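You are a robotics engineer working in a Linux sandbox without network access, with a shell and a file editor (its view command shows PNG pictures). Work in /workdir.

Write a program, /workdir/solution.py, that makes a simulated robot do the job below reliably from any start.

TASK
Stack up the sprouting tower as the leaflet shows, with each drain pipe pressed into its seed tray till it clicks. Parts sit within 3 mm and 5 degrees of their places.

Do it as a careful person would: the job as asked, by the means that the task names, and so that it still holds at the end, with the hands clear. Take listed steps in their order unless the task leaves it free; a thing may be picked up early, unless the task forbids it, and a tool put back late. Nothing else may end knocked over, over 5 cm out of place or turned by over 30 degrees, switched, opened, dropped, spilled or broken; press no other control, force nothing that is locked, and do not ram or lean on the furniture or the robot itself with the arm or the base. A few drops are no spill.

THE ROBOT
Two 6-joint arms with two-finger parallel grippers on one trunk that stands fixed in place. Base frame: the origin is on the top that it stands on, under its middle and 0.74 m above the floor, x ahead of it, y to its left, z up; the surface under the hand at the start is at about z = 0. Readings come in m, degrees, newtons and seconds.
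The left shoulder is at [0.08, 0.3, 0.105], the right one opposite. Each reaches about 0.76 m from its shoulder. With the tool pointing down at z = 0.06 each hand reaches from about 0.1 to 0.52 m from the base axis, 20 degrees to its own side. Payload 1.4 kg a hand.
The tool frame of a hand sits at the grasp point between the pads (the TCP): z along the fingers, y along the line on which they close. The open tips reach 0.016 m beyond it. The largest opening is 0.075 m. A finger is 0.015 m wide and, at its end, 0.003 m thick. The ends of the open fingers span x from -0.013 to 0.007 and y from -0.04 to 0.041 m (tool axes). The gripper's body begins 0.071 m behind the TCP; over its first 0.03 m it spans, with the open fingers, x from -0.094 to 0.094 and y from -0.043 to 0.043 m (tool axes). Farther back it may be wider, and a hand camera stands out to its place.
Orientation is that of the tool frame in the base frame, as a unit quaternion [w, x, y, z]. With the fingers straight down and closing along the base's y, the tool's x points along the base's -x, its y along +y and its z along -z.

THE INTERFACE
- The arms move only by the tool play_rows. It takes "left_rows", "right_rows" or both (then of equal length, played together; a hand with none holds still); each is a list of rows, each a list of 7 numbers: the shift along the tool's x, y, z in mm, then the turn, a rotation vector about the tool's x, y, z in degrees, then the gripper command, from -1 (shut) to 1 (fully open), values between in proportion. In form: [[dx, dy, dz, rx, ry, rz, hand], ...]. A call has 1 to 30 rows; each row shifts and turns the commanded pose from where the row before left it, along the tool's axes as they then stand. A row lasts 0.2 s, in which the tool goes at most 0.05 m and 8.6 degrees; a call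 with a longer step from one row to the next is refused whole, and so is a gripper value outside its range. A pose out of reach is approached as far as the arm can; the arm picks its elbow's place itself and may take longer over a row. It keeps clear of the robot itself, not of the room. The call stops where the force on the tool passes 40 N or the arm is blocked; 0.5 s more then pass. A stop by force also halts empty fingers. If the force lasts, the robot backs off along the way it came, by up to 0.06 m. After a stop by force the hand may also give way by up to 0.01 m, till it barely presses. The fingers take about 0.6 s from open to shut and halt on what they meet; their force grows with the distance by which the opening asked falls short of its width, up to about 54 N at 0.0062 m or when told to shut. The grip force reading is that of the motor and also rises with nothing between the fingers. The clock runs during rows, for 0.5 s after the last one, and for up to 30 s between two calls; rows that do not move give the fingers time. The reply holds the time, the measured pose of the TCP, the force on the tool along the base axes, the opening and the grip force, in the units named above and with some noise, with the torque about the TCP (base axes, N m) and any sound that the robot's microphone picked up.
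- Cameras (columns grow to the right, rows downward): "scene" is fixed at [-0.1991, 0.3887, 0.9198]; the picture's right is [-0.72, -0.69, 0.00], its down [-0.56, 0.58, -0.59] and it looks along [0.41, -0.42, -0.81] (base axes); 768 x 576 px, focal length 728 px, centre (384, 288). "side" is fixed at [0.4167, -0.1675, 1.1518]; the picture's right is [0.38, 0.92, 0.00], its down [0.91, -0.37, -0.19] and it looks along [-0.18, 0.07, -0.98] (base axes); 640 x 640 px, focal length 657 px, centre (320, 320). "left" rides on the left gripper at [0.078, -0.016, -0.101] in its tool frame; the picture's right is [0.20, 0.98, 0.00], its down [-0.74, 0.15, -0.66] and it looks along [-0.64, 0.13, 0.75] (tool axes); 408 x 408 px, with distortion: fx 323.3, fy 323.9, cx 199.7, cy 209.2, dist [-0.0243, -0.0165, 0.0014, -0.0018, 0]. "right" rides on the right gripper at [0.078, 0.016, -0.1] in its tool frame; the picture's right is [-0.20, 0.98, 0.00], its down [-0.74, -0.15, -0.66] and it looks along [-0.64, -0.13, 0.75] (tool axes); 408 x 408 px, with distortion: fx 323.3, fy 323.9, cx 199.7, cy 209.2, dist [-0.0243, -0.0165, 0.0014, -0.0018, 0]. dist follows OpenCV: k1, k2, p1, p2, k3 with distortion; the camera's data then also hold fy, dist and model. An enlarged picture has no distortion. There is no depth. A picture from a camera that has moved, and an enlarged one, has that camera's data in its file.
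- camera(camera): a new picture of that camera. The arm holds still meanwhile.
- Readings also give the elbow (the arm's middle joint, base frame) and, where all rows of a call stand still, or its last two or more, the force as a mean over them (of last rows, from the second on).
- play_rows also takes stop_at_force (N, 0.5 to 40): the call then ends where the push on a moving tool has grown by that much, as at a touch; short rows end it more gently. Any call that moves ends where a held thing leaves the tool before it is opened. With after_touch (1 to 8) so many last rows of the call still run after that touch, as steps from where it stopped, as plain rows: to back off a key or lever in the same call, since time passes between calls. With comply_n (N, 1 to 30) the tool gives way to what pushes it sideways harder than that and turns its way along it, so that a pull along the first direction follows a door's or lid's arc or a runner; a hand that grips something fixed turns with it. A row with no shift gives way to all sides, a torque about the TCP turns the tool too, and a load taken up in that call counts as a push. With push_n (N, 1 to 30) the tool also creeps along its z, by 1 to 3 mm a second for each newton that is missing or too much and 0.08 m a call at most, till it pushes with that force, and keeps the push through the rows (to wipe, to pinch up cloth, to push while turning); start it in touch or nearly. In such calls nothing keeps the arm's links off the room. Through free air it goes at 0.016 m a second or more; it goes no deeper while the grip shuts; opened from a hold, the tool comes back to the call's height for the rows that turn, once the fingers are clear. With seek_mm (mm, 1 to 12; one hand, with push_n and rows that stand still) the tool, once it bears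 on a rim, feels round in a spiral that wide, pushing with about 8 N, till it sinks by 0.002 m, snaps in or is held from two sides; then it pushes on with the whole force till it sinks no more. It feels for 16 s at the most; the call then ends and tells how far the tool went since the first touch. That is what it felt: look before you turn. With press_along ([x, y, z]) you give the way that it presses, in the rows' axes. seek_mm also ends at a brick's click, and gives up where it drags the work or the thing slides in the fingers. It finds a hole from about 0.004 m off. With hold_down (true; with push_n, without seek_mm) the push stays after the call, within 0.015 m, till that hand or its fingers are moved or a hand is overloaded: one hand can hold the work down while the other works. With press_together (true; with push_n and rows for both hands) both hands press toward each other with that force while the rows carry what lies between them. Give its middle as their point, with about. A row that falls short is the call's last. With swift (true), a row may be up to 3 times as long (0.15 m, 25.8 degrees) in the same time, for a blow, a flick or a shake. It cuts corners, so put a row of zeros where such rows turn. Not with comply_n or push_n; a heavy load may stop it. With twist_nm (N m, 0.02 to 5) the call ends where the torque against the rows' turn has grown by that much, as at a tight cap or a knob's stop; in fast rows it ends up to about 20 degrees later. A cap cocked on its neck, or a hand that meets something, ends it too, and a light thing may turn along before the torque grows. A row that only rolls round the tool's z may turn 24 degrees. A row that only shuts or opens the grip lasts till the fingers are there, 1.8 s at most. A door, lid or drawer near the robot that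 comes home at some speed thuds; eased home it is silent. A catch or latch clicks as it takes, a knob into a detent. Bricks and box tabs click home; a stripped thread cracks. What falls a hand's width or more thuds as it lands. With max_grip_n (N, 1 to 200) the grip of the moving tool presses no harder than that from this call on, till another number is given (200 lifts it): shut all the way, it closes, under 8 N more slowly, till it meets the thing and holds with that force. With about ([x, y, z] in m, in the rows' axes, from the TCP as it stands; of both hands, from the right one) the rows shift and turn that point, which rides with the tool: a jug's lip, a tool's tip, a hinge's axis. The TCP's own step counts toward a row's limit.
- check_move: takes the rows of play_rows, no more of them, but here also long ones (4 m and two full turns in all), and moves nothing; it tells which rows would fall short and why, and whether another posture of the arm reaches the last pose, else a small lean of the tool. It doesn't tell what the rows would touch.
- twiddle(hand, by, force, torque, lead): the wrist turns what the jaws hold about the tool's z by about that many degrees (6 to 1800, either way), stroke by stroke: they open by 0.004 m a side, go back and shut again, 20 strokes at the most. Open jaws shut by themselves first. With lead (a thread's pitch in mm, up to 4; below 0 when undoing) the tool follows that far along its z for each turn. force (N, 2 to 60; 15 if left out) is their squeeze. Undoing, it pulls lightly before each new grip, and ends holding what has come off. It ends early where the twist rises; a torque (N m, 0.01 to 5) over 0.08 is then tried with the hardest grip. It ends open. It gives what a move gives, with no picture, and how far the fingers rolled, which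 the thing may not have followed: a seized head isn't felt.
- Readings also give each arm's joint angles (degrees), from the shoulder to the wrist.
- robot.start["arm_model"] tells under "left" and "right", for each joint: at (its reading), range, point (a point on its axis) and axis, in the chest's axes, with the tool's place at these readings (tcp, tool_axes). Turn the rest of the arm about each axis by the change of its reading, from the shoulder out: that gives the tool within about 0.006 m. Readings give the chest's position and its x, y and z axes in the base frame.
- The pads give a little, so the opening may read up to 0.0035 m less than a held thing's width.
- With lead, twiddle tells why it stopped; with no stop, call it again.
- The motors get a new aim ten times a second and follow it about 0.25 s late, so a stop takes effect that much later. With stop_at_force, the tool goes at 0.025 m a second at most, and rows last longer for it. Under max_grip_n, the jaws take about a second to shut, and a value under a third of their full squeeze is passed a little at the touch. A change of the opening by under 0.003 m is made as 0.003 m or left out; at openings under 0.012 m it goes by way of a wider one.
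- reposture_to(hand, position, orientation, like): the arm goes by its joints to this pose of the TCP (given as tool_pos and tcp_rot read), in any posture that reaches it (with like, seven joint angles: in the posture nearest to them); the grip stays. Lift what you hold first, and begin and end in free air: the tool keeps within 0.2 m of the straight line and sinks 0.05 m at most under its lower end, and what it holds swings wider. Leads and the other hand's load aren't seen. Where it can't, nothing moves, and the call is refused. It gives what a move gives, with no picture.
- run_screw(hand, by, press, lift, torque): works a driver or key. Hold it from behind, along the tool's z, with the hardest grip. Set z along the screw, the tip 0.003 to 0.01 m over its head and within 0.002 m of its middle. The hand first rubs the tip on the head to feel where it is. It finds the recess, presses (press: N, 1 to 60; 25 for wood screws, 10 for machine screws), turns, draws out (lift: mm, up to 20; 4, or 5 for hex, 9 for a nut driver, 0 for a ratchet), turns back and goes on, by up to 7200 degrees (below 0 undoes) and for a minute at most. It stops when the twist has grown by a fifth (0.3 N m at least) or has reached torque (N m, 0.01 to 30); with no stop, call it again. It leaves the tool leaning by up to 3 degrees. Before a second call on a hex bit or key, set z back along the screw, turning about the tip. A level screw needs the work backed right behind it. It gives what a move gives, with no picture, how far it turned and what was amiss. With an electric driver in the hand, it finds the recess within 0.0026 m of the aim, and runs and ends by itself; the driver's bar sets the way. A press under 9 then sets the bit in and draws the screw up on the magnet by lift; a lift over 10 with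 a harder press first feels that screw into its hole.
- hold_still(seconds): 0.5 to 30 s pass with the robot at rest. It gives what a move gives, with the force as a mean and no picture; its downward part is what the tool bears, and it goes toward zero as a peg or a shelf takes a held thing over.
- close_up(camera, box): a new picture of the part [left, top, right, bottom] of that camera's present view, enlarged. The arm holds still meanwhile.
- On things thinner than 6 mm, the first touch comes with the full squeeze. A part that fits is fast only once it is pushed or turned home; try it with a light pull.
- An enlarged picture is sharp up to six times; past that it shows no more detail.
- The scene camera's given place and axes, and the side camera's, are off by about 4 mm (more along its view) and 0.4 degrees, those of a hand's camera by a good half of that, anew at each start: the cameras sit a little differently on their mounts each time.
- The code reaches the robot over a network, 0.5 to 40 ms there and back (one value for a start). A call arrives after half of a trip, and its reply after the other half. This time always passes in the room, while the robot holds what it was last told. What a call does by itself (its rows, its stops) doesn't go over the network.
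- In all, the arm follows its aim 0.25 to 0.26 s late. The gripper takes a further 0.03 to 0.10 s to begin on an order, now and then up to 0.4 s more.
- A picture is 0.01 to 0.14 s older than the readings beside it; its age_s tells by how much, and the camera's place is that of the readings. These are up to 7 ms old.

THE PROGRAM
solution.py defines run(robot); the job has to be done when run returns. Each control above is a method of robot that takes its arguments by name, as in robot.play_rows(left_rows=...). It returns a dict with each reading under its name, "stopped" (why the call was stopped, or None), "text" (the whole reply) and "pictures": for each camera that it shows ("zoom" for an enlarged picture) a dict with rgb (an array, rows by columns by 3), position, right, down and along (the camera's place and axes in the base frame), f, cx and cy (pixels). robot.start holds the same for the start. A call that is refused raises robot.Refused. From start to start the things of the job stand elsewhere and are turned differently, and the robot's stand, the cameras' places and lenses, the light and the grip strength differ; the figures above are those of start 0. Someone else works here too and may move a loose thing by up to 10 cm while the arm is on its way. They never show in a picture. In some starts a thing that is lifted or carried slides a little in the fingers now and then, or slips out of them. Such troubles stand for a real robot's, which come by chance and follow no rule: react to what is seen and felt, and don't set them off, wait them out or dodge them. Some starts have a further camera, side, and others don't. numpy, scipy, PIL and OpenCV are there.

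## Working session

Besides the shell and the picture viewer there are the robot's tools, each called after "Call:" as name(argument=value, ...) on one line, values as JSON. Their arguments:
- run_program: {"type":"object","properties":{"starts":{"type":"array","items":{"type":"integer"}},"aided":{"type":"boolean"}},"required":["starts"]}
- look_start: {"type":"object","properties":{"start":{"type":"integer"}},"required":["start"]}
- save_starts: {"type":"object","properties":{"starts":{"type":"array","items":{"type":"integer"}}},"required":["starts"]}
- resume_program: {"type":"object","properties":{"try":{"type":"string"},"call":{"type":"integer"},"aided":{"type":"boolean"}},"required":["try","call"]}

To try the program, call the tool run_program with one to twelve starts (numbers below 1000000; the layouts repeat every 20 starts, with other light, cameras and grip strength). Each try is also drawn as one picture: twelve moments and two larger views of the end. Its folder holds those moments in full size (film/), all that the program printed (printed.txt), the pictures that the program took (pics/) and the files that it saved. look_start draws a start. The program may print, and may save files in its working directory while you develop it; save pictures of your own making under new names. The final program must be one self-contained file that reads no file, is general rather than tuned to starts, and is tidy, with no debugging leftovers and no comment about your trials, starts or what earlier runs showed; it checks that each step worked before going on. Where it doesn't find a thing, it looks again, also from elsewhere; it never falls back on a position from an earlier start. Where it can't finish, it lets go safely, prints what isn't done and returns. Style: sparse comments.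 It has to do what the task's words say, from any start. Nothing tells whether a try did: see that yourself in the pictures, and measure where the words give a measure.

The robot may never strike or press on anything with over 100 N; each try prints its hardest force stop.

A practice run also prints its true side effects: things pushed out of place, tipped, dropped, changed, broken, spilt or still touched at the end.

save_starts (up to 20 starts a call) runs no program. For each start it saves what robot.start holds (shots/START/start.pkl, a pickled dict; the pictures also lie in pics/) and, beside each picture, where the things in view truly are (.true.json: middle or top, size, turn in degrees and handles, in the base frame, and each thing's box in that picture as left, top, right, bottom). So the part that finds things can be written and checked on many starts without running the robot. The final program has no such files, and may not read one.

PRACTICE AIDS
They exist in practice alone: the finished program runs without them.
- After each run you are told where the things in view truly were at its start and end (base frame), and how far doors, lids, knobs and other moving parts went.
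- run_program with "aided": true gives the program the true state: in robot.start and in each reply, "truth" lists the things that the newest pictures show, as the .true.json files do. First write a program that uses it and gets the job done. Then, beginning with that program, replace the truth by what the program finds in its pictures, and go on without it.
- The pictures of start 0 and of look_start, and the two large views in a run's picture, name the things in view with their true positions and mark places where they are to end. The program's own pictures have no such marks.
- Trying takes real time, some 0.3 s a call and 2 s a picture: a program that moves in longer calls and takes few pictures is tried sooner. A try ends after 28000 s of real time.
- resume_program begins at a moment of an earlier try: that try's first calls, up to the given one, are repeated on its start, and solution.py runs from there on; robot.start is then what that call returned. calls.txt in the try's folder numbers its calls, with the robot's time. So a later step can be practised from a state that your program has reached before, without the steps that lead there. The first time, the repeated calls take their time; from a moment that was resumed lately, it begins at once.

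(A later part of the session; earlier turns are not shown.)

```bash
cd /workdir && cat src/e_find.py src/f_plan.py
```

```text
# ---------------------------------------------------------------- finding things

AREA = np.array([[0.06, -0.70], [0.64, 0.46]])
BOARD_HALF, BOARD_TOP = 0.135, 0.008
BOARD_FACE = np.array([(a * BOARD_HALF, b * BOARD_HALF, BOARD_TOP) for a, b in ((-1, -1), (1, -1), (1, 1), (-1, 1))])
LEAFLET_FACE = np.array([(0, -0.21, 0), (0.153, -0.21, 0.265), (0.153, 0.21, 0.265), (0, 0.21, 0)])
LYING_TILT = {PIPE: 98.0, BELL: 90.0}


def wood_mask(view):
    r, g, b = np.moveaxis(view.rgb, 2, 0)
    return (r > g) & (g > b) & (b > 0.25 * r) & (b < 0.75 * r) & (g > 0.6 * r) & (g < 0.9 * r)


def colour_mask(view, colour):
    if colour == "dark":
        return colour_match(view.rgb, "white") * (1 - colour_mask(view, "white"))
    mask = colour_match(view.rgb, colour)
    if colour == "white":
        wood = wood_mask(view)
        blue = view.rgb[..., 2]
        level = np.median(blue[wood]) if wood.mean() > 0.03 else np.percentile(blue, 35)
        mask = mask * ramp(blue, 1.35 * level, 1.6 * level)
    return mask.astype(np.float32)


def open_mask(view, hiders, z=0.02):
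    """Where the picture shows the level z with nothing in the way."""
    w, h = (view.size // 6).astype(int)
    uv = (np.dstack(np.meshgrid(np.arange(w), np.arange(h))).reshape(-1, 2) + 0.5) * view.size / [w, h]
    points = view.on_level(uv, z)
    free = view.ray(uv)[:, 2] < -0.15
    for hider in hiders:
        if free.any():
            free[free] = hider.first_hit(view.eye, points[free]) > 1
    return cv2.resize(free.reshape(h, w).astype(np.float32), tuple(view.size.astype(int)))


def silhouette(view, body):
    mask = np.zeros(view.rgb.shape[:2], np.uint8)
    t = np.linspace(0, 2 * np.pi, 24, endpoint=False)
    shape = body.shape
    for pair in np.stack([shape.a, shape.b], 1)[shape.normal[:, 0] > 0.01]:
        uv = view.project(apply(body.T, np.vstack([np.c_[r * np.cos(t), r * np.sin(t), 0 * t + z] for r, z in pair])))
        cv2.fillConvexPoly(mask, cv2.convexHull(np.clip(uv, -5000, 5000).astype(np.int32)), 1)
    return mask


def colour_spots(view, shape, free, known, z=None):
    """Places where the picture has a patch of the shape's colour and size that no known body accounts for."""
    mask = colour_mask(view, shape.colour)
    for body in known:
        mask[cv2.dilate(silhouette(view, body), np.ones((5, 5))) > 0] = 0
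    cell, z = max(shape.radius / 8, 0.002), BOARD_TOP + shape.middle[2] if z is None else z
    x, y = np.meshgrid(*(np.arange(a, b, cell) for a, b in AREA.T))
    points = np.dstack([x, y, 0 * x + z])
    uv = view.project(points)
    seen = (view.sample(uv, free) * view.inside(uv) * (view.depth(points) > 0.03)).astype(np.float32)
    blur = 0.4 * cell * view.f / max(view.eye[2], 0.1)
    cover = view.sample(uv, cv2.GaussianBlur(mask, (0, 0), blur)) * seen
    n = int(2.4 * shape.extent / cell) + 1
    r = np.hypot(*np.mgrid[-n:n + 1, -n:n + 1]) * cell

    def share(region):
        kernel = np.float32(region / region.sum())
        weight = cv2.filter2D(seen, -1, kernel, borderType=cv2.BORDER_CONSTANT)
        return cv2.filter2D(cover, -1, kernel, borderType=cv2.BORDER_CONSTANT) / np.maximum(weight, 0.55)

    gap = 1.25 if shape.radius > 0.03 else 1.7
    score = share(r < 0.95 * shape.radius) - 0.8 * share((r > gap * shape.extent) & (r < (gap + 0.35) * shape.extent))
    size = int(shape.radius / cell) | 1
    peak = (score >= cv2.dilate(score, np.ones((size, size)))) & (score > (0.15 if shape is MESH else 0.3))
    return list(points[peak][np.argsort(-score[peak])][:6])


def nearest_patch(view, body):
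    """Where a small body would be if it were the patch of its colour next to where it is expected."""
    scale = view.f / view.depth(body.middle)
    r = body.shape.radius * scale
    mask = colour_mask(view, body.shape.colour)
    score = cv2.GaussianBlur(mask, (0, 0), 0.6 * r) - cv2.GaussianBlur(mask, (0, 0), 2 * r)
    v, u = np.indices(mask.shape)
    at = view.project(body.middle)
    score *= np.exp(-0.5 * (np.hypot(u - at[0], v - at[1]) / (0.018 * scale)) ** 2)
    _, best, _, uv = cv2.minMaxLoc(score)
    if best > 0.1:
        return view.eye + view.ray(uv) * view.depth(body.middle)


def resting_axes(shape):
    lying = [rot(UP, a) @ rot([0, 1, 0], LYING_TILT[shape]) @ UP for a in range(0, 360, 15)] if shape in LYING_TILT else []
    return [UP, -UP] + lying if shape is not BASIN else [UP]


def identify(view, shape, point, others=(), depth_doubt=0.004):
    """The pose in which a shape that rests near this point fits the picture best."""
    guesses = [body_at(shape, point, axis, shape.middle[2]) for axis in resting_axes(shape)]
    ray = unit(point - view.eye)
    if shape not in LYING_TILT:
        fits = [fit(g, [view], np.diag([0.013, 0.013, depth_doubt]), 6, others) for g in guesses]
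        return max((fit(f, [view], 0.002, 3, others) for f in fits), key=lambda f: f.support * (1 if f.axis[2] > 0 else 0.75))
    mask, free = colour_mask(view, shape.colour), open_mask(view, list(others) + view.hiders, point[2])
    scale = view.f / view.depth(point)
    shrink = min(1.0, 1500 / scale)
    pad = int(0.04 * scale * shrink)
    signed = cv2.copyMakeBorder(cv2.resize((2 * mask - 1) * free, None, fx=shrink, fy=shrink, interpolation=cv2.INTER_AREA),
                                pad, pad, pad, pad, cv2.BORDER_CONSTANT)
    ranked, reach = [], int(0.008 * scale * shrink)
    for guess in guesses:
        outline = cv2.resize(silhouette(view, guess).astype(np.float32), None, fx=shrink, fy=shrink, interpolation=cv2.INTER_AREA)
        x, y, w, h = cv2.boundingRect((outline > 0).astype(np.uint8))
        if w:
            window = signed[y + pad - reach:y + pad + h + reach, x + pad - reach:x + pad + w + reach]
            _, overlap, _, at = cv2.minMaxLoc(cv2.matchTemplate(window, outline[y:y + h, x:x + w], cv2.TM_CCORR))
            moved = view.on_level(view.project(point) + (np.array(at) - reach) / shrink, point[2])
            ranked.append((overlap, guess.moved(pose(np.eye(3), moved - point))))
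    ranked = [guess for _, guess in sorted(ranked, key=lambda r: -r[0])]
    chosen = []
    for guess in ranked:
        if len(chosen) < 5 and all(angle(guess.axis, c.axis) > 25 for c in chosen):
            chosen.append(guess)
    doubt = 0.0015 * np.eye(3) + depth_doubt * np.outer(ray, ray)
    fits = [fit(guess, [view], doubt, 9, others) for guess in chosen]
    return max(fits, key=lambda f: f.score, default=None)


def greenness(view, body):
    """Above zero for the trays' yellowish green, below zero for the lid's."""
    r, g, b = view.rgb[(silhouette(view, body) > 0) & (colour_match(view.rgb, "green") > 0.9)].T
    return float(np.clip((np.median((r - b) / g) - 0.08) / 0.06, -1, 1)) if len(g) else 0.0


def share_seen(view, body, free):
    uv = view.project(apply(body.T, body.shape.rings(12)))[None]
    return float((view.sample(uv, free) * view.inside(uv)).mean()) if view.depth(body.middle) > 0.04 else 0.0


def find_plate(view, corners, colour, free, low, high):
    """Where a flat four-cornered face of that colour stands: its pose on the table, and how well it fits."""
    mask = cv2.GaussianBlur(colour_mask(view, colour), (0, 0), 1.5)
    rest = wood_mask(view).astype(np.float32) if colour == "dark" else 1 - mask
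    rim = np.vstack([np.linspace(a, b, 24)[1:-1] for a, b in zip(corners, np.roll(corners, -1, 0))])
    inward = np.repeat([unit(d) for d in np.roll(corners, -2, 0) - np.roll(corners, -1, 0)], 22, 0)
    best = (low + high) / 2
    for span, step, turns, band in (((high - low) / 2, 0.008, (-10, -5, 0, 5, 10), 0.009), ((0.009, 0.009), 0.0015, range(-4, 5), 0.004)):
        x, y = np.meshgrid(*(c + np.arange(-s, s + 1e-6, step) for c, s in zip(best, span)))
        places, options = np.c_[x.ravel(), y.ravel(), 0 * x.ravel()], []
        for yaw in np.add(turns, best[2] if len(best) > 2 else 0):
            inner, outer = (view.project(places[:, None] + (rim + s * band * inward) @ rot(UP, yaw).T) for s in (1, -1))
            score = view.sample(inner, mask) * view.sample(outer, rest) * view.sample(inner, free) * view.inside(inner) * view.inside(outer)
            k = score.mean(1).argmax()
            options.append((score[k].mean(), *places[k, :2], yaw))
        quality, *best = max(options)
    return pose(rot(UP, best[2]), [best[0], best[1], 0]), quality


def fingertip(view):
    """The end of the finger that rises from the foot of an enlarged picture, if it stands out clearly."""
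    red = cv2.GaussianBlur(view.rgb[..., 0], (0, 0), 1.2)
    h, w = red.shape
    behind = np.percentile(red[:h // 3, w // 4:-w // 4], 3)
    labels = cv2.connectedComponents((red < 0.72 * behind).astype(np.uint8))[1]
    finger = labels == 1 + np.bincount(labels[-h // 8:, w // 4:-w // 4].ravel(), minlength=2)[1:].argmax()
    rows, mm = np.flatnonzero(finger.any(1)), view.f / 138
    if not len(rows) or not h / 4 < rows[0] < 0.7 * h:
        return None
    band = finger[rows[0] + int(mm):rows[0] + int(2 * mm)]
    if 3.7 < band.sum(1).mean() / mm < 4.8:
        return np.array([np.nonzero(band)[1].mean() + 0.5, rows[0]])


# ---------------------------------------------------------------- planning

JOINT_WEIGHT = np.array([1.0, 1.0, 0.8, 0.5, 0.4, 0.3])
TRAVEL_ROOM = 0.02


@functools.lru_cache(maxsize=None)
def hand_points(side, opening_mm):
    """Balls that cover a hand, in its tool frame. They swell with the distance from the tips, as the doubt does."""
    balls = []
    for z in (16, 13, 9, 4, -2, -10, -18, -26, -34, -46, -60):
        x0, x1, y0, y1 = (np.interp(-z, -FINGER[:, 0], FINGER[:, k]) for k in range(1, 5))
        xs = np.linspace(x0, x1, min(7, 2 + int((x1 - x0) / 6)))
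        balls += [(x, s * (opening_mm / 2 + y), z, 0) for x in xs for y in (y0, y1) for s in (1, -1)]
    balls += [(x, y, z, 0) for x in np.linspace(-95, 8, 6) for y in np.linspace(-52, 52, 5) for z in (-66, -95)]
    balls += [(-44, 0, z, 40) for z in (-110, -140, -170, -200)]
    y = -16 if side == "left" else 16
    balls += [(x, y * x / 87, -112, 9) for x in (10, 25, 40, 55, 70)] + [(87, y, -108, 19)]
    balls = np.array(balls, float) * 1e-3
    balls[:, 3] += 0.05 * np.maximum(np.linalg.norm(balls[:, :3] - [0, 0, 0.016], axis=1) - 0.02, 0)
    return balls


def arm_points(side, q, opening, held=None):
    T, joints = forward(side, q)
    balls = hand_points(side, round(opening * 1e3))
    if held is not None:
        rings = apply(held.T, held.shape.rings(24 if held.extent > 0.03 else 8))
        balls = np.vstack([balls, np.c_[rings, np.zeros(len(rings))]])
    links = np.vstack([np.linspace(joints[2], joints[3], 6), np.linspace(joints[3], joints[4], 3)])
    return np.vstack([np.c_[apply(T, balls[:, :3]), balls[:, 3]], np.c_[links, np.full(9, 0.055)]])


class Obstacles:
    def __init__(self, solids):
        self.solids = list(solids)
        self.middles = np.array([s.middle for s in self.solids]).reshape(-1, 3)
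        self.extents = np.array([s.extent for s in self.solids])

    def clearance(self, balls, enough):
        near = cdist(self.middles, balls[:, :3]) - self.extents[:, None] - balls[:, 3] < enough
        for k in np.flatnonzero(near.any(1)):
            enough = min(enough, (self.solids[k].distance(balls[near[k], :3]) - balls[near[k], 3]).min())
        return enough


def own_clearance(side, q, balls):
    """How far a hand keeps from its own arm's foot and upper arm."""
    _, joints = forward(side, q)
    links = np.vstack([np.linspace(arm_base(side), joints[0], 3), np.linspace(joints[0], joints[1], 7)])
    return (cdist(links, balls[:-9, :3]) - balls[:-9, 3]).min() - 0.05


def find_path(side, start, goal, opening, held, obstacles):
    """Corners of a path between two postures that keeps clear, or None."""
    def room(q):
        balls = arm_points(side, q, opening, held)
        return min(obstacles.clearance(balls, TRAVEL_ROOM), own_clearance(side, q, balls))

    ends = [(forward(side, q)[0][:3, 3], room(q) - 0.002) for q in (start, goal)]

    def clear(q):
        p = forward(side, q)[0][:3, 3]
        return room(q) >= min([TRAVEL_ROOM] + [r + 0.25 * max(np.linalg.norm(p - e) - 0.01, 0) for e, r in ends])

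    def passable(a, b):
        n = int(np.abs((b - a) * JOINT_WEIGHT).max() / 1.5) + 1
        return all(clear(a + (b - a) * k / n) for k in sorted(range(1, n), key=lambda k: -(k & -k)))

    rng, nodes, known = np.random.default_rng(1), [start, goal], {}
    for spread in (0, 0.4, 0.8, 1.3):
        for _ in range(120 if spread else 0):
            q = start + (goal - start) * np.clip(rng.uniform(-0.3, 1.3), 0, 1)
            q = np.clip(q + spread * rng.normal([0, -8, -8, 0, 0, 0], [10, 14, 16, 14, 8, 12]), Q_LOW + 4, Q_HIGH - 4)
            if np.abs(inverse(side, forward(side, q)[0])[0] - q).max() < 0.1 and q[2] > 38 and clear(q):
                nodes.append(q)
        cost = cdist(nodes * JOINT_WEIGHT, nodes * JOINT_WEIGHT) + 8.0
        for _ in range(60):
            for (a, b), ok in known.items():
                cost[a, b] = cost[b, a] = cost[a, b] if ok else np.inf
            before = dijkstra(cost, indices=1, return_predecessors=True)[1]
            if before[0] < 0:
                break
            route = [0]
            while route[-1] != 1:
                route.append(before[route[-1]])
            for a, b in zip(route, route[1:]):
                if (a, b) not in known:
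                    known[a, b] = passable(nodes[a], nodes[b])
                if not known[a, b]:
                    break
            else:
                return [nodes[k] for k in route]


def within_reach(side, T, margin=4.0):
    """This pose, or the one leaning outward from it by as little as lets the arm get there."""
    across = heading(bearing(T[:3, 3] - arm_base(side)) - 90)
    for lean in range(0, 46, 3):
        leaning = pose(rot(across, lean) @ T[:3, :3], T[:3, 3])
        if inverse(side, leaning)[1] > margin:
            return leaning


def finger_chord(direction, depth):
    """The two ends of the line across a finger's face, that far behind its foremost point in a direction (mm)."""
    edge = np.vstack([FINGER[:, [1, 3, 0]], FINGER[::-1, [2, 3, 0]]]) * [1, 0, 1]
    level = edge @ direction - (FINGER[0, 0] * direction[2] + max(FINGER[0, 1:3] * direction[0])) + depth
    ends = [a + (b - a) * s / (s - t) for a, b, s, t in zip(edge, np.roll(edge, -1, 0), level, np.roll(level, -1)) if (s > 0) != (t > 0)]
    return np.array(ends[:2])


class Hold:
    """A way to take a part. Its axis lies in the fingers' plane, at `slant` degrees from pointing at the wrist."""

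    def __init__(self, shape, slant, point, height, width, play, final, cost):
        R = rot([0, 1, 0], 180 + slant)
        self.body = Body(shape, pose(R, (point - R[:, 2] * height) * 1e-3))
        self.width, self.opening, self.final, self.cost = width * 1e-3, (width + play) * 1e-3, final, cost


def end_hold(shape, slant, tips, level, width, play, cost=0.0, aside=0.0):
    """From one end, with the tips at the height `tips` and the axis through the middle of the pads `level` behind them."""
    axis = rot([0, 1, 0], 180 + slant)[:, 2]
    way = 1 if abs(slant) < 90 else -1
    point = finger_chord(-way * axis, level).mean(0) + [0, aside, 0]
    return Hold(shape, slant, point, tips + way * level, width, play, way > 0, cost)


def side_hold(shape, slant, edge, depth, width, play, cost=0.0):
    """From the side, with the tips `depth` past the axis and the fingers reaching up to the height `edge`."""
    R = rot([0, 1, 0], 180 + slant)
    ends = finger_chord(R[:, 0] * np.sign(R[2, 0]), depth)
    return Hold(shape, slant, ends[(ends @ R[:, 2]).argmax()], edge, width, play, False, cost)


HOLDS = {
    TRAY: [end_hold(TRAY, a, 29, 16, 3, 19, abs(a - 15) / 25, s * 56.5) for a in (-15, 0, 10, 20, 30, 38, 46) for s in (1, -1)],
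    MESH: [end_hold(MESH, a, 7, 7, 33.2, 14, abs(a - 10) / 15) for a in (-10, 0, 10, 18, 26, 34)],
    LID: [end_hold(LID, a, 16.5, 8, 24, 16, abs(a - 10) / 15) for a in (-10, 0, 10, 18, 26, 34, 42)],
    BELL: [end_hold(BELL, a, 13, 6, 26, 9, abs(a - 12) / 20) for a in (0, 10, 18, 26, 34, 42)]
    + [end_hold(BELL, 180 + a, 11, 6, 26, 9) for a in (0, 15, 30)]
    + [side_hold(BELL, a, 11, 8, 26, 9) for a in (-105, -90, -75, 90, 105, 120)],
    PIPE: [end_hold(PIPE, a, 11.5, 6, 12, 10, abs(a - 11) / 6) for a in (5, 11, 17, 24)]
    + [end_hold(PIPE, 180 + a, 6, 3, 9.6, 9) for a in (0, 12, 24)]
    + [side_hold(PIPE, a, 5.8, 5, 9.6, 8, abs(a + 90) / 10) for a in (-97, -90, -83)]
    + [side_hold(PIPE, a, 11, 4.5, 16, 7, 2) for a in (-115, -100, -85, -70, 110, 122, 133)],
}


def way_out(body):
    """The direction in which a resting part is lifted."""
    return body.axis * np.sign(body.axis[2]) if abs(body.axis[2]) > 0.9 else UP


def best_pose(side, held, body, way, lifts, opening, things, supports, step=10):
    """The best tool pose for having `held` (in the tool's frame) where `body` is, coming in along `way`.

    The tool must get there, and to the first of the `lifts` before it, with no change of lean. Gives (cost, pose).
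    """
    y = np.cross(UP, body.axis) if abs(body.axis[2]) < 0.9 else np.cross(body.axis, [1.0, 0, 0])
    level = pose(np.c_[unit(np.cross(y, body.axis)), unit(y), body.axis], body.origin)
    best, back = (np.inf, None), inv(held.T)
    for spin in range(0, 360, step):
        T = level @ pose(rot(UP, spin), 0) @ back
        q, margin = inverse(side, T)
        if margin > 3:
            margin = min(margin, inverse(side, shifted(T, way * lifts[0]))[1])
        cost = 12 / max(margin, 1) + (q[4] / 45) ** 2 + (q[5] / 120) ** 2
        if margin < 3 or abs(q[4]) > 75 or cost >= best[0]:
            continue
        balls = arm_points(side, q, opening)
        if supports.clearance(balls, 0.002) < 0.0012 or own_clearance(side, q, balls) < 0.005:
            continue
        room = 0.008
        for lift in (0, *lifts):
            room = things.clearance(balls + [*way * lift, 0], room)
        if room > 0.0005:
            best = min(best, (cost + 3 * (1 - room / 0.008) ** 2, T), key=lambda b: b[0])
    return best
```

```bash
cd /workdir && cat src/g_room.py dev/hook.py
```

```text
# ---------------------------------------------------------------- the map of the room

COUNT = {BASIN: 1, TRAY: 3, PIPE: 3, MESH: 3, BELL: 3, LID: 1}
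TABLE = box((-1, 2), (-2, 2), (-0.2, 0))
MAST = [bar([0, 0, 0], [0, 0, 0.06], 0.045), bar([-0.01, 0, 0.1], [-0.15, 0, 0.8], 0.03)]
BOARD = box((-BOARD_HALF, BOARD_HALF), (-BOARD_HALF, BOARD_HALF), (0, BOARD_TOP))
SOCKET = Shape("socket", "dark", [(5.3, 0), (9, 0), (9, 9), (5.3, 9)])
SOCKET_PLACES = [(-0.045, y, BOARD_TOP) for y in (-0.028, -0.072, -0.116)]
STAND = Convex(np.vstack([LEAFLET_FACE, LEAFLET_FACE[[0, 3]] + [0.2, 0, 0]]))
BEHIND_STAND = box((0.22, 0.5), (-1.2, 1.2), (0, 1))
BESIDE_BOARD = box((-0.5, 0.5), (0.33, 0.9), (0, 0.1))


def translation(d):
    return pose(np.eye(3), d)


class Room:
    """Where things are, as the first camera that saw them has it."""

    def __init__(self):
        self.loose, self.tower = [], []
        self.plates = {}
        self.supports, self.fixtures, self.screens = [TABLE], list(MAST), list(MAST)

    def find_furniture(self, view, offset):
        free = open_mask(view, view.hiders)
        for name, face, colour, low, high in (("leaflet", LEAFLET_FACE, "white", (0.35, -0.35), (0.68, 0.1)),
                                              ("tray board", BOARD_FACE, "dark", (0.2, -0.08), (0.5, 0.3)),
                                              ("mesh board", BOARD_FACE, "dark", (0.2, -0.58), (0.5, -0.2))):
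            if self.plates.get(name, (None, 0))[1] < 0.3:
                T, quality = find_plate(view, face, colour, free, np.array(low), np.array(high))
                if quality > self.plates.get(name, (None, 0.2 if colour == "white" else 0.1))[1]:
                    self.plates[name] = (shifted(T, -offset * [1, 1, 0]), quality)
        places = {name: T for name, (T, _) in self.plates.items()}
        self.supports = [TABLE] + [BOARD.moved(T) for name, T in places.items() if name != "leaflet"]
        self.fixtures, self.screens = list(MAST), list(MAST)
        if "leaflet" in places:
            self.screens.append(STAND.moved(places["leaflet"], 0.006))
            self.fixtures += [STAND.moved(places["leaflet"], 0.003), BEHIND_STAND.moved(places["leaflet"])]
        if "tray board" in places:
            self.fixtures += [body_at(SOCKET, apply(places["tray board"], p)) for p in SOCKET_PLACES]
            self.fixtures.append(BESIDE_BOARD.moved(places["tray board"]))

    def parts(self, shape):
        return [b for b in self.loose if b.shape is shape]

    def missing(self):
        return [shape for shape, n in COUNT.items() if sum(b.shape is shape for b in self.loose + self.tower) < n]

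    def grounded(self, body, eye):
        """The body, slid along the line of sight till it rests on the table or a board."""
        ray = (body.middle - eye) / (eye[2] - body.middle[2])
        rings, supports = apply(body.T, body.shape.rings()), Obstacles(self.supports)
        for drop in np.arange(-0.02, 0.02, 0.0005):
            if supports.clearance(np.c_[rings + ray * drop, np.zeros(len(rings))], 0.001) < 0.0003:
                return body.moved(translation(ray * drop))
        return body

    def recognise(self, eye, view, group, spot, others):
        """Take a closer look at a patch of colour; gives the part that it is, if any."""
        close = eye.look(hull(body_at(group[0], spot, UP, group[0].middle[2]), 0.014), view.hiders)
        options = []
        for shape in group:
            point = close.on_level(close.project(spot), 0.005 + eye.offset[2] + shape.middle[2])
            body = identify(close, shape, point, others, 0.006)
            if body is not None and body.score > 0.5 and body.seen > 60:
                colour = {TRAY: 0.25, LID: -0.25}.get(shape, 0) * greenness(close, body)
                options.append((body.score + colour, body))
        if options:
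            rank, body = max(options, key=lambda o: o[0])
            if rank > 0.55 and share_seen(close, body, open_mask(close, view.hiders)) > 0.45:
                return body

    def take_in(self, eye, hiders, points=None, reference=False):
        """Bring the map up to date with a picture from a camera or a hand."""
        view = eye.look(points, hiders + [s.moved(translation(eye.offset)) for s in self.screens])
        if not reference:
            self.register(eye, view)
        shift = translation(eye.offset)
        standing = [b.moved(shift) for b in self.tower]
        free, found, fresh = open_mask(view, view.hiders + standing), [], []
        for group in ((TRAY, LID), (MESH, BASIN), (BELL,), (PIPE,)):
            known = {b: b.moved(shift) for b in self.loose if b.shape in group}
            for part, body in known.items():
                if self.still_there(view, body, free, found):
                    found.append(body)
                    fresh.append(part)
            for spot in colour_spots(view, group[0], free, standing + found):
                if all(np.linalg.norm((spot - b.middle)[:2]) > 0.9 * b.shape.radius for b in found if b.shape in group):
                    body = self.recognise(eye, view, group, spot, standing + found)
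                    if body is not None and not any(self.overlap(body, b) for b in standing + found):
                        found.append(body)
                        fresh.append(self.grounded(body.moved(inv(shift)), view.eye - eye.offset))
        stale = [b for b in self.loose if b not in fresh and not any(self.overlap(b, f) for f in fresh)]
        stale.sort(key=lambda b: share_seen(view, b.moved(shift), free))
        self.loose = []
        for body in fresh + stale:
            if body.shape in self.missing():
                self.loose.append(body)

    @staticmethod
    def overlap(a, b):
        return np.linalg.norm(a.middle - b.middle) < (0.06 if min(a.extent, b.extent) > 0.03 else 0.011)

    @staticmethod
    def still_there(view, body, free, others):
        if share_seen(view, body, free) < 0.35:
            return False
        if body.extent > 0.03:
            seen = fit(body, [view], 0.004, 3, others)
            return seen.score > 0.45 and np.linalg.norm(seen.middle - body.middle) < 0.012
        inside = (silhouette(view, body) > 0) * free
        return (colour_mask(view, body.shape.colour) * inside).sum() > 0.45 * inside.sum()

    def register(self, eye, view):
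        """Learn a camera's offset from the large parts that it sees."""
        free, offsets = open_mask(view, view.hiders), []
        for part in self.loose + self.tower[:1] * (len(self.tower) == 1):
            body = part.moved(translation(eye.offset))
            if body.extent > 0.03 and share_seen(view, body, free) > 0.6:
                seen = fit(body, [view], np.diag([0.01, 0.01, 0.003]), 4)
                if seen.score > 0.55:
                    offsets.append(seen.middle - part.middle)
        if offsets:
            eye.offset = np.clip(np.median(offsets, 0), -0.02, 0.02) * [1, 1, 0]


# ======== development hooks
import pickle, time, os, io, sys, traceback
np.set_printoptions(precision=3,suppress=True,linewidth=170)
LOG=[]; EVENTS=open('events.txt','w') if __name__!='__main__' else sys.stdout
_print=print
def ev(*a):
    _print(f"[{REC.n} {REC.t:.0f}s]",*a,file=EVENTS,flush=True)
def print(*a):
    ev(*a)
    if not str(a[0]).startswith(' '): _print(f"[{REC.n}]",*a)
class Rec:
    def __init__(s,robot): s._r=robot; s.start=robot.start; s.Refused=robot.Refused; s.n=0; s.t=0
    def __getattr__(s,name):
        f=getattr(s._r,name)
        def call(**k):
            s.n+=1
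            r=f(**k); s.t=r.get('time_s',s.t)
            if name!='close_up':
                LOG.append(dict(n=s.n,call=name,args=k,r={a:b for a,b in r.items() if a!='pictures'}))
                for l in r['text'].split('\n'):
                    if 'sound' in l.lower() or 'hear' in l.lower(): ev('SOUND',l)
                if r.get('stopped'): ev('STOP',r['stopped'])
            return r
        return call
def overlay(view,b,others):
    im=np.ascontiguousarray(view.rgb[:,:,::-1]).astype(np.uint8)
    e=Edges(b,[view],others,3,300)
    if e.n:
        like=(e.strength*np.exp(-0.5*(e.at/0.8)**2)).max(1)
        for u,l in zip(e.uv,like): cv2.circle(im,(int(u[0]*16-8),int(u[1]*16-8)),14,(255,0,255) if l<0.3 else (255,255,0),-1,cv2.LINE_AA,4)
    cv2.putText(im,f"{view.n} {b.shape.name} {b.score:.2f} n{b.seen}",(4,14),0,0.5,(0,255,255),1)
    return im
_fit=fit; _vinit=View.__init__; PENDING={}
def vinit(s,*a,**k): _vinit(s,*a,**k); s.n=REC.n
View.__init__=vinit
def flush():
    for (n,name),(v,b,o) in PENDING.items(): cv2.imwrite(f'fit/{n:04d}_{name}.jpg',overlay(v,b,o))
    PENDING.clear()
def fit(guess,views,shift,tilt,others=(),count=260):
    b=_fit(guess,views,shift,tilt,others,count)
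    if PENDING and all(k[0]<views[0].n for k in PENDING): flush()
    caller=sys._getframe(1).f_code.co_name
    if caller not in ('still_there','register'):
        for v in views:
            key=(v.n,b.shape.name)
            if key not in PENDING or caller not in ('identify','<genexpr>','<listcomp>') or b.score>PENDING[key][1].score: PENDING[key]=(v,b,list(others))
        if caller not in ('identify','<genexpr>','<listcomp>'):
            ev(f"     fit {caller} {b.shape.name} {b.score:.2f} n{b.seen} d{b.doubt*1e3:.2f} moved {np.round((b.middle-guess.middle)*1e3,1)} {angle(b.axis,guess.axis):.1f}")
    return b
def brief(x):
    if isinstance(x,Body): return f"{x.shape.name}@{np.round(x.middle,3)}/{angle(x.axis,UP):.0f},{bearing(x.axis):.0f}"
    if isinstance(x,Shape): return x.name
    if isinstance(x,Arm): return x.side
    if isinstance(x,Camera): return x.name
    if isinstance(x,Hold): return f"hold{HOLDS[x.body.shape].index(x)}"
    if isinstance(x,(list,tuple)): return '('+' '.join(brief(v) for v in x[:16])+')'
    if isinstance(x,np.ndarray): return str(np.round(x[:3,3],3) if x.shape==(4,4) else np.round(x,3))
    return str(x)[:20]
def traced(cls,name,args=2):
    f=getattr(cls,name)
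    def g(s,*a,**k):
        t=time.process_time(); ev('>',name,*[brief(x) for x in a[:args]]); r=f(s,*a,**k)
        if r is not None or time.process_time()-t>3: ev('<',name,brief(r),f'cpu {time.process_time()-t:.1f}')
        return r
    setattr(cls,name,g)
for _n in ('calibrate','survey','choose','sight','close_in','meeting','hand_over','place','back_off','travel','inspect','set_down'):
    if hasattr(Job,_n): traced(Job,_n)
SHAPES={s.name:s for s in (BASIN,TRAY,PIPE,MESH,BELL,LID,SOCKET)}
class P(pickle.Pickler):
    def persistent_id(s,o):
        if isinstance(o,Rec): return ('robot',)
        if isinstance(o,Shape): return ('shape',o.name)
        if isinstance(o,Hold): return ('hold',o.body.shape.name,HOLDS[o.body.shape].index(o))
        if isinstance(o,type) and o.__name__ in ('Job','Room','Arm','Camera','Body','Convex'): return ('class',o.__name__)
class U(pickle.Unpickler):
    def persistent_load(s,p):
        return REC if p[0]=='robot' else SHAPES[p[1]] if p[0]=='shape' else globals()[p[1]] if p[0]=='class' else HOLDS[SHAPES[p[1]]][p[2]]
def checkpoint(name):
    f=getattr(Job,name)
    def g(job,*a):
        if name=='add': ev('MAP',brief(job.room.loose),'TOWER',brief(job.room.tower[:1]),len(job.room.tower),'offsets',job.left.offset,job.right.offset)
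        P(open(f'state/{REC.n}.pkl','wb')).dump(job); ev('CHECKPOINT',name,REC.n); return f(job,*a)
    setattr(Job,name,g)
for _n in ('add','hand_over','place'): checkpoint(_n)
_run=run; _Job=Job
def run(robot):
    global REC,Job
    REC=Rec(robot); os.makedirs('fit',exist_ok=True); os.makedirs('state',exist_ok=True)
    if robot.start.get('time_s',0)>0:
        src,n=open('/workdir/resume.txt').read().split(); REC.n=int(n)
        job=U(open(f'/workdir/runs/{src}/state/{n}.pkl','rb')).load(); job.prepare=lambda:None; del STEPS[:len(job.room.tower)-1]
        class Job(_Job):
            def __new__(c,robot): return job
        _Job.prepare=lambda s:None; del job.prepare
    try: _run(REC)
    finally:
        flush(); pickle.dump(LOG,open('log.pkl','wb')); _print('cpu',round(time.process_time()))
```

```bash
cd /workdir && cat src/h_job.py
```

```text
# ---------------------------------------------------------------- the job

STEPS = [TRAY, PIPE, MESH, BELL] * 3 + [LID]
FOOT, FLOOR, BOSS, PLUG = 0.008, 0.0114, 0.016, 0.007
STIFFNESS = np.array([80.0, 80.0, 80.0, 10.0, 10.0, 10.0])


def seat_of(shape, base):
    """The height of a part's seat over the origin of the basin or tray that takes it, how far above the seat it
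    first meets an edge, and how far above the seat the fingers let it go."""
    if shape in (TRAY, LID):
        return base.shape.high - FOOT, FOOT, 0.0
    return {PIPE: (BOSS - PLUG, PLUG, 0.0), MESH: (FLOOR, TRAY.high - FLOOR, 0.0), BELL: (FLOOR, 0.021, 0.0065)}[shape]


def aligned(T, held, point, axis):
    """The tool pose next to T that puts the held part's origin at a point, along an axis."""
    body = held.moved(T)
    R = turn_onto(body.axis, axis)
    return pose(R, point - R @ body.origin) @ T


def offset_in(base, body):
    """A body's distance from another's axis, its height along it, and the angle between their axes."""
    p = apply(inv(base.T), body.origin)
    return math.hypot(p[0], p[1]), p[2], angle(base.axis, body.axis)


def rest_posture(side, outward, radius=0.22, height=0.2, lean=20):
    yaw = outward if side == "left" else -outward
    return inverse(side, pose(tool_axes(yaw, lean), arm_base(side) + heading(yaw) * radius + UP * height))[0]


class Job:
    def __init__(self, robot):
        self.room = Room()
        self.left, self.right = Arm(robot, "left"), Arm(robot, "right")
        self.arms = [self.left, self.right]
        self.cameras = [Camera(robot, name) for name in ("scene", "side") if name in robot.start["pictures"]]
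        self.rest = {arm: rest_posture(arm.side, 80) for arm in self.arms}
        self.failed = []

    def other(self, arm):
        return self.left if arm is self.right else self.right

    def solids(self, arm, eye, margin=0.0):
        """An arm and its load, as another arm or a camera has them."""
        solids = arm_solids(arm.side, arm.q, arm.opening, margin) + ([arm.held.moved(arm.T)] if arm.held else [])
        return [s.moved(translation(eye.offset - arm.offset)) for s in solids]

    def surroundings(self, arm, leave_out=(), partner=True):
        """The things that an arm must keep clear of, and the faces that they stand on."""
        room, shift = self.room, translation(arm.offset)
        things = [s.moved(shift) for s in room.fixtures + room.loose + room.tower if s not in leave_out]
        return things + (self.solids(self.other(arm), arm) if partner else []), [s.moved(shift) for s in room.supports]

    def travel(self, arm, goal, extra=()):
        things, supports = self.surroundings(arm)
        corners = find_path(arm.side, arm.q, goal, arm.opening, arm.held, Obstacles(things + supports + list(extra)))
        if corners is None:
            raise Setback(f"no free path for the {arm.side} arm")
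        arm.sweep(corners)

    def hover(self, arm, T, way, least, most):
        """Travel to a pose from which the tool can go straight in to T."""
        things, supports = self.surroundings(arm)
        obstacles, options = Obstacles(things + supports), []
        for lift in np.linspace(least, most, 4):
            above = within_reach(arm.side, shifted(T, way * lift))
            if above is not None:
                q = inverse(arm.side, above)[0]
                room = obstacles.clearance(arm_points(arm.side, q, arm.opening, arm.held), TRAVEL_ROOM)
                options.append((0.1 * lift - room, lift, q))
        if not options:
            raise Setback("the way in is out of reach")
        _, lift, q = min(options, key=lambda o: o[0])
        self.travel(arm, q)
        arm.exit = way * 0.0
        return lift

    def withdraw(self, arm, shift):
        arm.exit = None
        path = [within_reach(arm.side, T, 1.0) for T in line(arm.T, shifted(arm.T, shift), 0.008)]
        path = [inverse(arm.side, T)[0] for T in path if T is not None]
        if path:
            arm.follow(path)

    def park(self, arm):
        if np.abs(arm.q - self.rest[arm]).max() > 5:
            self.travel(arm, self.rest[arm])

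    # ---- looking

    def calibrate(self, arm):
        """Find where the hand's camera truly sits, from where it sees the fingertips."""
        rays, unknown = {}, [box((0.1, 0.7), (-0.8, 0.8), (0, 0.07))] * (not self.room.loose)
        for outward in (12, 55, 75, 0, -68, -80, 35, 100):
            self.travel(arm, rest_posture(arm.side, outward, 0.19, 0.17, 5), unknown)
            for s in {1, -1} - set(rays):
                tip = np.array([0.007, s * (arm.opening / 2 + 0.0016), 0.0155])
                view = arm.look(apply(arm.T, [tip]))
                uv = fingertip(view)
                if uv is not None:
                    ray = unit(view.ray(uv)) @ arm.T[:3, :3]
                    rays[s] = (np.eye(3) - np.outer(ray, ray), tip)
            if len(rays) == 2:
                eye = np.linalg.solve(sum(P for P, _ in rays.values()), sum(P @ tip for P, tip in rays.values()))
                if max(np.linalg.norm(P @ (eye - tip)) for P, tip in rays.values()) < 0.0004:
                    arm.mount, arm.blind = pose(arm.given_mount[:3, :3], eye), 0.0015
                    return
                rays = {}

    def glance(self, camera):
        hiders = [s for arm in self.arms for s in self.solids(arm, camera, 0.008)]
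        self.room.take_in(camera, hiders, None, camera is self.cameras[0])

    def survey(self, wanted=COUNT):
        """Look with one camera after another, till the wanted kinds of part are all accounted for."""
        def done():
            return not set(self.room.missing()) & set(wanted)

        for camera in self.cameras:
            self.glance(camera)
            if done():
                return
        for arm in self.arms:
            self.park(arm)
        for camera in self.cameras:
            self.glance(camera)
            if done():
                return
        looks = [(self.left, -35), (self.right, 15), (self.left, -65), (self.right, -40), (self.left, -8), (self.right, 50),
                 (self.right, -12), (self.right, -70)]
        for radius, lean in ((0.17, 3), (0.33, 10), (0.1, -10)):
            for arm, outward in looks:
                if not done():
                    self.park(self.other(arm))
                    self.travel(arm, rest_posture(arm.side, outward, radius, 0.17 if lean > 0 else 0.13, lean))
                    self.room.take_in(arm, self.solids(self.other(arm), arm, 0.008))

    def prepare(self):
        scene = self.cameras[0]

        def furniture(camera):
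            hiders = [s for arm in self.arms for s in self.solids(arm, camera, 0.008)]
            self.room.find_furniture(camera.look(None, hiders), camera.offset)

        furniture(scene)
        area = np.array([(x, y, 0.02) for x in np.linspace(0.18, 0.52, 8) for y in np.linspace(-0.55, 0.33, 20)])
        for arm in self.arms:
            arm.sync()
            self.calibrate(arm)
            options = [rest_posture(arm.side, a, r, 0.19, lean) for a in (70, 90) for r, lean in ((0.22, 20), (0.38, 25))]
            hidden = [np.min([s.first_hit(scene.T[:3, 3], area) for s in arm_solids(arm.side, q, OPEN)], 0) < 1 for q in options]
            self.rest[arm] = options[int(np.argmin(np.sum(hidden, 1) + np.array([0, 6, 1, 7])))]
            self.park(arm)
        for camera in self.cameras:
            furniture(camera)
            self.glance(camera)
        self.survey()
        basins = self.room.parts(BASIN)
        if not basins:
            raise Setback("the basin is nowhere to be seen")
        self.room.loose.remove(basins[0])
        self.room.tower = [body_at(BASIN, basins[0].origin)]

    # ---- choosing

    def base(self):
        return [b for b in self.room.tower if b.shape in (BASIN, TRAY)][-1]

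    def placing(self, arm, held, opening):
        """The cost and the tool pose of putting a held part on its seat."""
        base = self.base().moved(translation(arm.offset))
        height, entry, release = seat_of(held.shape, base)
        things, supports = self.surroundings(arm, self.room.tower[-1:] * (held.shape in (TRAY, LID)) or self.room.tower[-2:], False)
        if held.shape not in (TRAY, LID):
            things.append(base)
        seat = body_at(held.shape, base.at(height + release), base.axis)
        lifts = (entry - release + 0.008, entry + 0.025)
        cost, T = best_pose(arm.side, held, seat, base.axis, lifts, opening, Obstacles(things), Obstacles(supports))
        if T is not None and held.shape is PIPE:
            lever = jacobian(arm.side, inverse(arm.side, T)[0], seat.origin)[2, 3:5] * 180 / math.pi
            cost += (np.linalg.norm(lever) / 0.025) ** 2
        return cost, T

    def picking(self, arm, part, hold):
        body = part.moved(translation(arm.offset))
        things, supports = self.surroundings(arm, [part], False)
        lifts = (min(0.02, 1.3 * part.extent), 0.035, 0.05)
        return best_pose(arm.side, hold.body, body, way_out(body), lifts, hold.opening, Obstacles(things), Obstacles(supports))

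    def choose(self, shape):
        """The part, arm and hold that do this step most easily."""
        options, onward = [], {}
        for arm in self.arms:
            for hold in HOLDS[shape]:
                if hold.final:
                    onward[arm, hold] = self.placing(arm, hold.body, hold.opening)[0]
        for part in self.room.parts(shape):
            for arm in self.arms:
                passed_on = 3 + min(cost + h.cost for (a, h), cost in onward.items() if a is not arm)
                for hold in HOLDS[shape]:
                    cost = hold.cost + onward.get((arm, hold), passed_on)
                    cost += sum(2 + 2 * (a is arm and h is hold) for p, a, h in self.failed if Room.overlap(p, part))
                    if cost < min([o[0] for o in options], default=np.inf):
                        options.append((cost + self.picking(arm, part, hold)[0], part, arm, hold))
        cost, *choice = min(options, key=lambda o: o[0], default=(np.inf,))
        if cost == np.inf:
            raise Setback(f"no way to get at a {shape.name}")
        return choice

    # ---- taking

    def sight(self, arm, expected, others, hiders=()):
        """A first look at a part that should be near where it is expected."""
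        if expected.extent > 0.03:
            view = arm.look(hull(expected, 0.025), hiders)
            seen = max((fit(fit(expected, [view], s, 5, others), [view], 0.002, 2, others) for s in (0.006, 0.014)), key=lambda b: b.score)
            return seen if seen.score > 0.45 else None
        view = arm.look(hull(expected, 0.03), hiders)
        free = open_mask(view, view.hiders + [b for b in others if b.extent > 0.03], expected.middle[2])
        spots = colour_spots(view, expected.shape, free, [], expected.middle[2])
        for spot in sorted(spots, key=lambda p: np.linalg.norm(p - expected.middle))[:2]:
            if np.linalg.norm(spot - expected.middle) < 0.03:
                close = arm.look(hull(body_at(expected.shape, spot, UP, expected.shape.middle[2]), 0.008), hiders)
                seen = identify(close, expected.shape, spot, [b for b in others if b.extent > 0.03], 0.006)
                if seen is not None and seen.score > 0.55:
                    return fit(seen, [close], 0.001, 2)

    def close_in(self, arm, seen, T, hold, way, others, hiders=()):
        """Go in to the tool pose T at a part, correcting by sight on the way, and shut the fingers."""
        small = seen.extent < 0.03
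        tolerance = {PIPE: 0.0007, BELL: 0.0009}.get(seen.shape, 0.0015)
        outside = max(0.006, 0.004 + (0.016 if small else 0.02))
        tip = np.array([0, 0, 0.012])
        for lift in (outside + 0.012, outside, 0, 0, 0):
            goal = shifted(T, way * lift)
            goal = within_reach(arm.side, goal, 1.0) if lift > outside else goal
            if goal is None:
                continue
            if np.linalg.norm(goal[:3, 3] - arm.T[:3, 3]) > 0.004:
                arm.glide(goal, 0.008 if lift else 0.005)
            arm.exit = way * (0.05 - lift)
            if lift <= outside:
                arm.settle(goal, tip, tolerance, tolerance * (2.5 if lift else 1.3), 1.5, way, 5)
            now = fit(seen, [arm.look(hull(seen, 0.006), hiders)], 0.003 if lift else 0.0015, 3 if lift else 2, others)
            if now.score < 0.4 or np.linalg.norm(now.middle - seen.middle) > (0.012 if lift else 0.005):
                raise Setback(f"the {seen.shape.name} is not where it was")
            T, seen = now.T @ inv(seen.T) @ T, now
            miss = np.linalg.norm(arm.error(T, tip)[:3])
            if not lift and miss < 1.8 * tolerance:
                break
        else:
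            if miss > 3 * tolerance:
                raise Setback(f"the fingers did not get round the {seen.shape.name}")
        before = arm.T
        arm.set_opening(0)
        if not hold.width - 0.0042 < arm.opening < hold.width + (0.003 if small else 0.004) or arm.opening < 0.001:
            arm.set_opening(hold.opening)
            raise Setback(f"the fingers missed the {seen.shape.name}")
        arm.hold, arm.held = hold, seen.moved(inv(before))

    def check_load(self, arm, view=None, others=()):
        """See how the held part lies in the fingers now."""
        body = arm.held.moved(arm.T)
        view = view or arm.look(hull(body, 0.012))
        seen = fit(body, [view], 0.0015, 3, others)
        if seen.score < 0.55:
            wider = [fit(fit(body, [view], s, t, others), [view], 0.001, 2, others) for s, t in ((0.004, 8), (0.008, 18))]
            seen = max([seen] + wider, key=lambda b: b.score)
        if seen.score < 0.4:
            raise Setback(f"the {body.shape.name} can't be seen in the fingers")
        arm.held = seen.moved(inv(arm.T))
        return seen

    def fetch(self, shape):
        self.survey([shape])
        part, arm, hold = self.choose(shape)
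        self.failed.append((part, arm, hold))
        self.park(self.other(arm))
        arm.set_opening(max(hold.opening, 0.04))
        T = self.picking(arm, part, hold)[1]
        self.hover(arm, T, way_out(part), 0.045, 0.09)
        shift = translation(arm.offset)
        others = [b.moved(shift) for b in self.room.loose + self.room.tower if b is not part]
        seen = self.sight(arm, part.moved(shift), others)
        self.room.loose.remove(part)
        if seen is None:
            raise Setback(f"the {shape.name} has gone from its place")
        near = [b for b in self.room.parts(shape) if np.linalg.norm(b.middle + arm.offset - seen.middle) < np.linalg.norm(part.middle + arm.offset - seen.middle)]
        if near:
            self.room.loose[self.room.loose.index(near[0])], part = part, near[0]
        arm.offset = np.clip(seen.middle - part.middle, [-0.022, -0.022, -0.01], [0.022, 0.022, 0.01])
        part = seen.moved(translation(-arm.offset))
        self.room.loose.append(part)
        T = self.picking(arm, part, hold)[1]
        if T is None:
            raise Setback(f"the {shape.name} lies otherwise than thought")
        if np.linalg.norm(rotvec(T[:3, :3] @ arm.T[:3, :3].T)) > 25:
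            self.hover(arm, T, way_out(part), 0.045, 0.09)
        arm.set_opening(hold.opening)
        others = [b.moved(translation(arm.offset)) for b in self.room.loose + self.room.tower if b is not part]
        self.close_in(arm, seen, T, hold, way_out(seen), others)
        self.room.loose.remove(part)
        self.withdraw(arm, way_out(seen) * 0.06)
        self.check_load(arm)
        return arm

    def meeting(self, giver, taker):
        """Poses in mid air at which the taker can get the part from the giver."""
        shape, rng, options = giver.held.shape, np.random.default_rng(len(self.failed)), []
        holds = [(h.cost + self.placing(taker, h.body, h.opening)[0], h) for h in HOLDS[shape] if h.final]
        holds = [h for h in sorted(holds, key=lambda h: h[0])[:3] if h[0] < np.inf]
        around = [[Obstacles(s) for s in self.surroundings(arm, (), False)] for arm in (giver, taker)]
        toward = bearing(arm_base(taker.side) - arm_base(giver.side))
        for n in range(400):
            if len(options) > 12 or options and n > 120:
                break
            point = rng.uniform([0.2, -0.06, 0.13], [0.4, 0.14, 0.24])
            rise = math.radians(rng.uniform(0, 80))
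            axis = heading(toward + rng.uniform(-70, 70)) * math.cos(rise) + UP * math.sin(rise)
            body = body_at(shape, point, axis)
            giving, G = best_pose(giver.side, giver.held, body, UP, (0.005,), OPEN / 2, *around[0], 20)
            if G is None:
                continue
            q = inverse(giver.side, G)[0]
            if Obstacles(around[0][0].solids + around[0][1].solids).clearance(arm_points(giver.side, q, OPEN / 2), 0.03) < 0.03:
                continue
            partner = Obstacles(arm_solids(giver.side, q, giver.opening))
            for cost, hold in holds:
                taking, T = best_pose(taker.side, hold.body, body, axis, (0.05, 0.02), hold.opening, partner, around[1][1], 15)
                if T is not None and around[1][0].clearance(arm_points(taker.side, inverse(taker.side, T)[0], hold.opening), 0.025) >= 0.025:
                    upward = (T @ taker.mount)[2, 2]
                    options.append((cost + giving + taking + 2 * max(upward + 0.3, 0), q, hold, inv(G) @ T))
        if not options:
            raise Setback(f"no way to pass the {shape.name} from hand to hand")
        return min(options, key=lambda o: o[0])[1:]

    def hand_over(self, giver):
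        taker = self.other(giver)
        q, hold, relative = self.meeting(giver, taker)
        planned = giver.held
        self.travel(giver, q)
        body = self.check_load(giver)
        shift = translation(taker.offset - giver.offset)
        T, body = shift @ body.T @ inv(planned.T) @ relative, body.moved(shift)
        taker.set_opening(0.04)
        self.hover(taker, T, body.axis, 0.045, 0.06)
        view = taker.look(hull(body, 0.022))
        spot = nearest_patch(view, body)
        tries = [body] + ([body.moved(translation(spot - body.middle))] if spot is not None else [])
        view = taker.look(hull(tries[-1], 0.01))
        seen = max((fit(fit(b, [view], 0.005, 6), [view], 0.001, 2) for b in tries), key=lambda b: b.score)
        if seen.score < 0.35:
            raise Setback(f"the {body.shape.name} can't be seen in the other hand")
        correction = seen.T @ inv(body.T)
        hiders = hand_solids(correction @ shift @ giver.T, giver.opening, 0.001)
        seen = fit(seen, [View({"rgb": view.rgb, "f": view.f, "cx": view.centre[0], "cy": view.centre[1]}, view.T, view.hiders + hiders)], 0.002, 3)
        taker.set_opening(hold.opening)
        self.close_in(taker, seen, seen.T @ inv(body.T) @ T, hold, seen.axis, [], hiders)
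        giver.hold = giver.held = None
        giver.set_opening(body.shape.radius * 2 + 0.018)
        self.withdraw(taker, seen.axis * 0.06)
        self.check_load(taker)
        self.park(giver)
        return taker

    # ---- putting

    def sight_seat(self, arm, base, shift, tilt):
        """See the held part and the tray or basin that takes it; gives that base and the body to centre on."""
        shape, body = arm.held.shape, arm.held.moved(arm.T)
        inside = [b.moved(base.T @ inv(self.base().T)) for b in self.room.tower[self.room.tower.index(self.base()) + 1:]]
        views = [arm.look()]
        if body.extent < 0.03:
            views.append(arm.look(np.vstack([hull(body, 0.006), hull(body_at(BELL, base.at(0.005), base.axis), 0.006)])))
        if shape in (TRAY, LID):
            inside = []
        body = self.check_load(arm, views[-1], [base])
        base = fit(base, views[:1], shift, tilt, [body] + inside)
        base = fit(base, views, 0.0015, 1.5, [body] + inside)
        if base.score < 0.35:
            raise Setback("the tower is not where it was")
        if shape is BELL:
            mesh = fit(body_at(MESH, base.at(FLOOR), base.axis), views, 0.001, 1, [base, body, inside[0]])
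            return base, body_at(TRAY, mesh.at(0.018), base.axis, FLOOR + 0.018)
        return base, base

    def place(self, arm):
        shape, hold = arm.held.shape, arm.hold
        self.park(self.other(arm))
        T = self.placing(arm, arm.held, hold.opening)[1]
        if T is None:
            raise Setback(f"the {shape.name} can't be put in as it is held")
        base = self.base().moved(translation(arm.offset))
        height, entry, release = seat_of(shape, base)
        clear = base.shape.high - height - release
        self.hover(arm, T, base.axis, clear + 0.022, clear + 0.05)
        base, target = self.sight_seat(arm, base, 0.009, 4)
        arm.offset = base.origin - self.base().origin
        tolerance = {PIPE: 0.0006, BELL: 0.0006, MESH: 0.0008}.get(shape, 0.001)
        for n, gap in enumerate((0.012, 0.005, 0.004, 0.004, 0.004, 0.004)):
            T = aligned(T, arm.held, target.at(height + entry + gap), target.axis)
            if n < 2:
                arm.glide(T if n else within_reach(arm.side, T, 1.0), 0.008)
                arm.exit = base.axis * (clear + 0.025)
            if n:
                arm.settle(T, arm.held.origin, tolerance, 0.0018, 1.2, target.axis, 5)
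            base, target = self.sight_seat(arm, base, 0.002, 1.5)
            aside, above, lean = offset_in(target, arm.held.moved(arm.T))
            print(f"   align {aside * 1e3:.1f} {(above - height - entry) * 1e3:.1f} {lean:.1f}")
            if n and aside < 1.5 * tolerance and lean < 2.2:
                break
        T = aligned(arm.T, arm.held, target.at(height + release - 0.001), target.axis)
        arm.glide(T, 0.003, 2)
        if shape is PIPE:
            self.press(arm, -base.axis)
        base, target = self.sight_seat(arm, base, 0.0015, 1.5)
        aside, above, lean = offset_in(base, arm.held.moved(arm.T))
        print(f"   seated {aside * 1e3:.1f} {(above - height) * 1e3:.1f} {lean:.1f}")
        if above - height - release > 0.004:
            raise Setback(f"the {shape.name} did not go down to its seat")
        arm.hold = arm.held = None
        arm.set_opening(hold.opening)
        self.room.tower.append(body_at(shape, self.base().at(height)))
        self.withdraw(arm, base.axis * (clear + 0.035 if shape in (PIPE, MESH, BELL) else 0.05))
        arm.look()

    def press(self, arm, way):
        start, point = arm.q, apply(arm.T, arm.held.origin)
        for force in range(3, 31, 3):
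            torque = jacobian(arm.side, arm.q, point)[:3].T @ way * force * 180 / math.pi
            lead = np.degrees(torque / STIFFNESS) + np.where(np.abs(torque) > 0.1 * force, np.sign(torque), 0) * STICTION
            arm.play([forward(arm.side, start + lead)[0]] * 3)
            print("   press", force, np.round((apply(arm.T, arm.held.origin) - point) * 1e3, 1), np.round(arm.q - start, 1), arm.reply[arm.side + "_ft_force"], "click" in arm.reply["text"])
            if "click" in arm.reply["text"]:
                break
        arm.play(line(arm.aim, arm.relax(), 0.02))

    def back_off(self):
        for arm in self.arms:
            if arm.held is not None and arm.opening < max(0.001, arm.hold.width - 0.0075):
                arm.hold = arm.held = None
            if arm.exit is not None:
                self.withdraw(arm, arm.exit)

    def add(self, shape):
        self.failed = []
        for _ in range(3):
            try:
                arm = next((arm for arm in self.arms if arm.held), None) or self.fetch(shape)
                self.place(arm if arm.hold.final else self.hand_over(arm))
                return True
            except Setback as setback:
                print(f"{setback}; trying again")
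                self.back_off()
        return False


def run(robot):
    job = Job(robot)
    job.prepare()
    for shape in STEPS:
        if not job.add(shape):
            print(f"Not done: the {shape.name}")
            break
    for arm in job.arms:
        job.park(arm)
```

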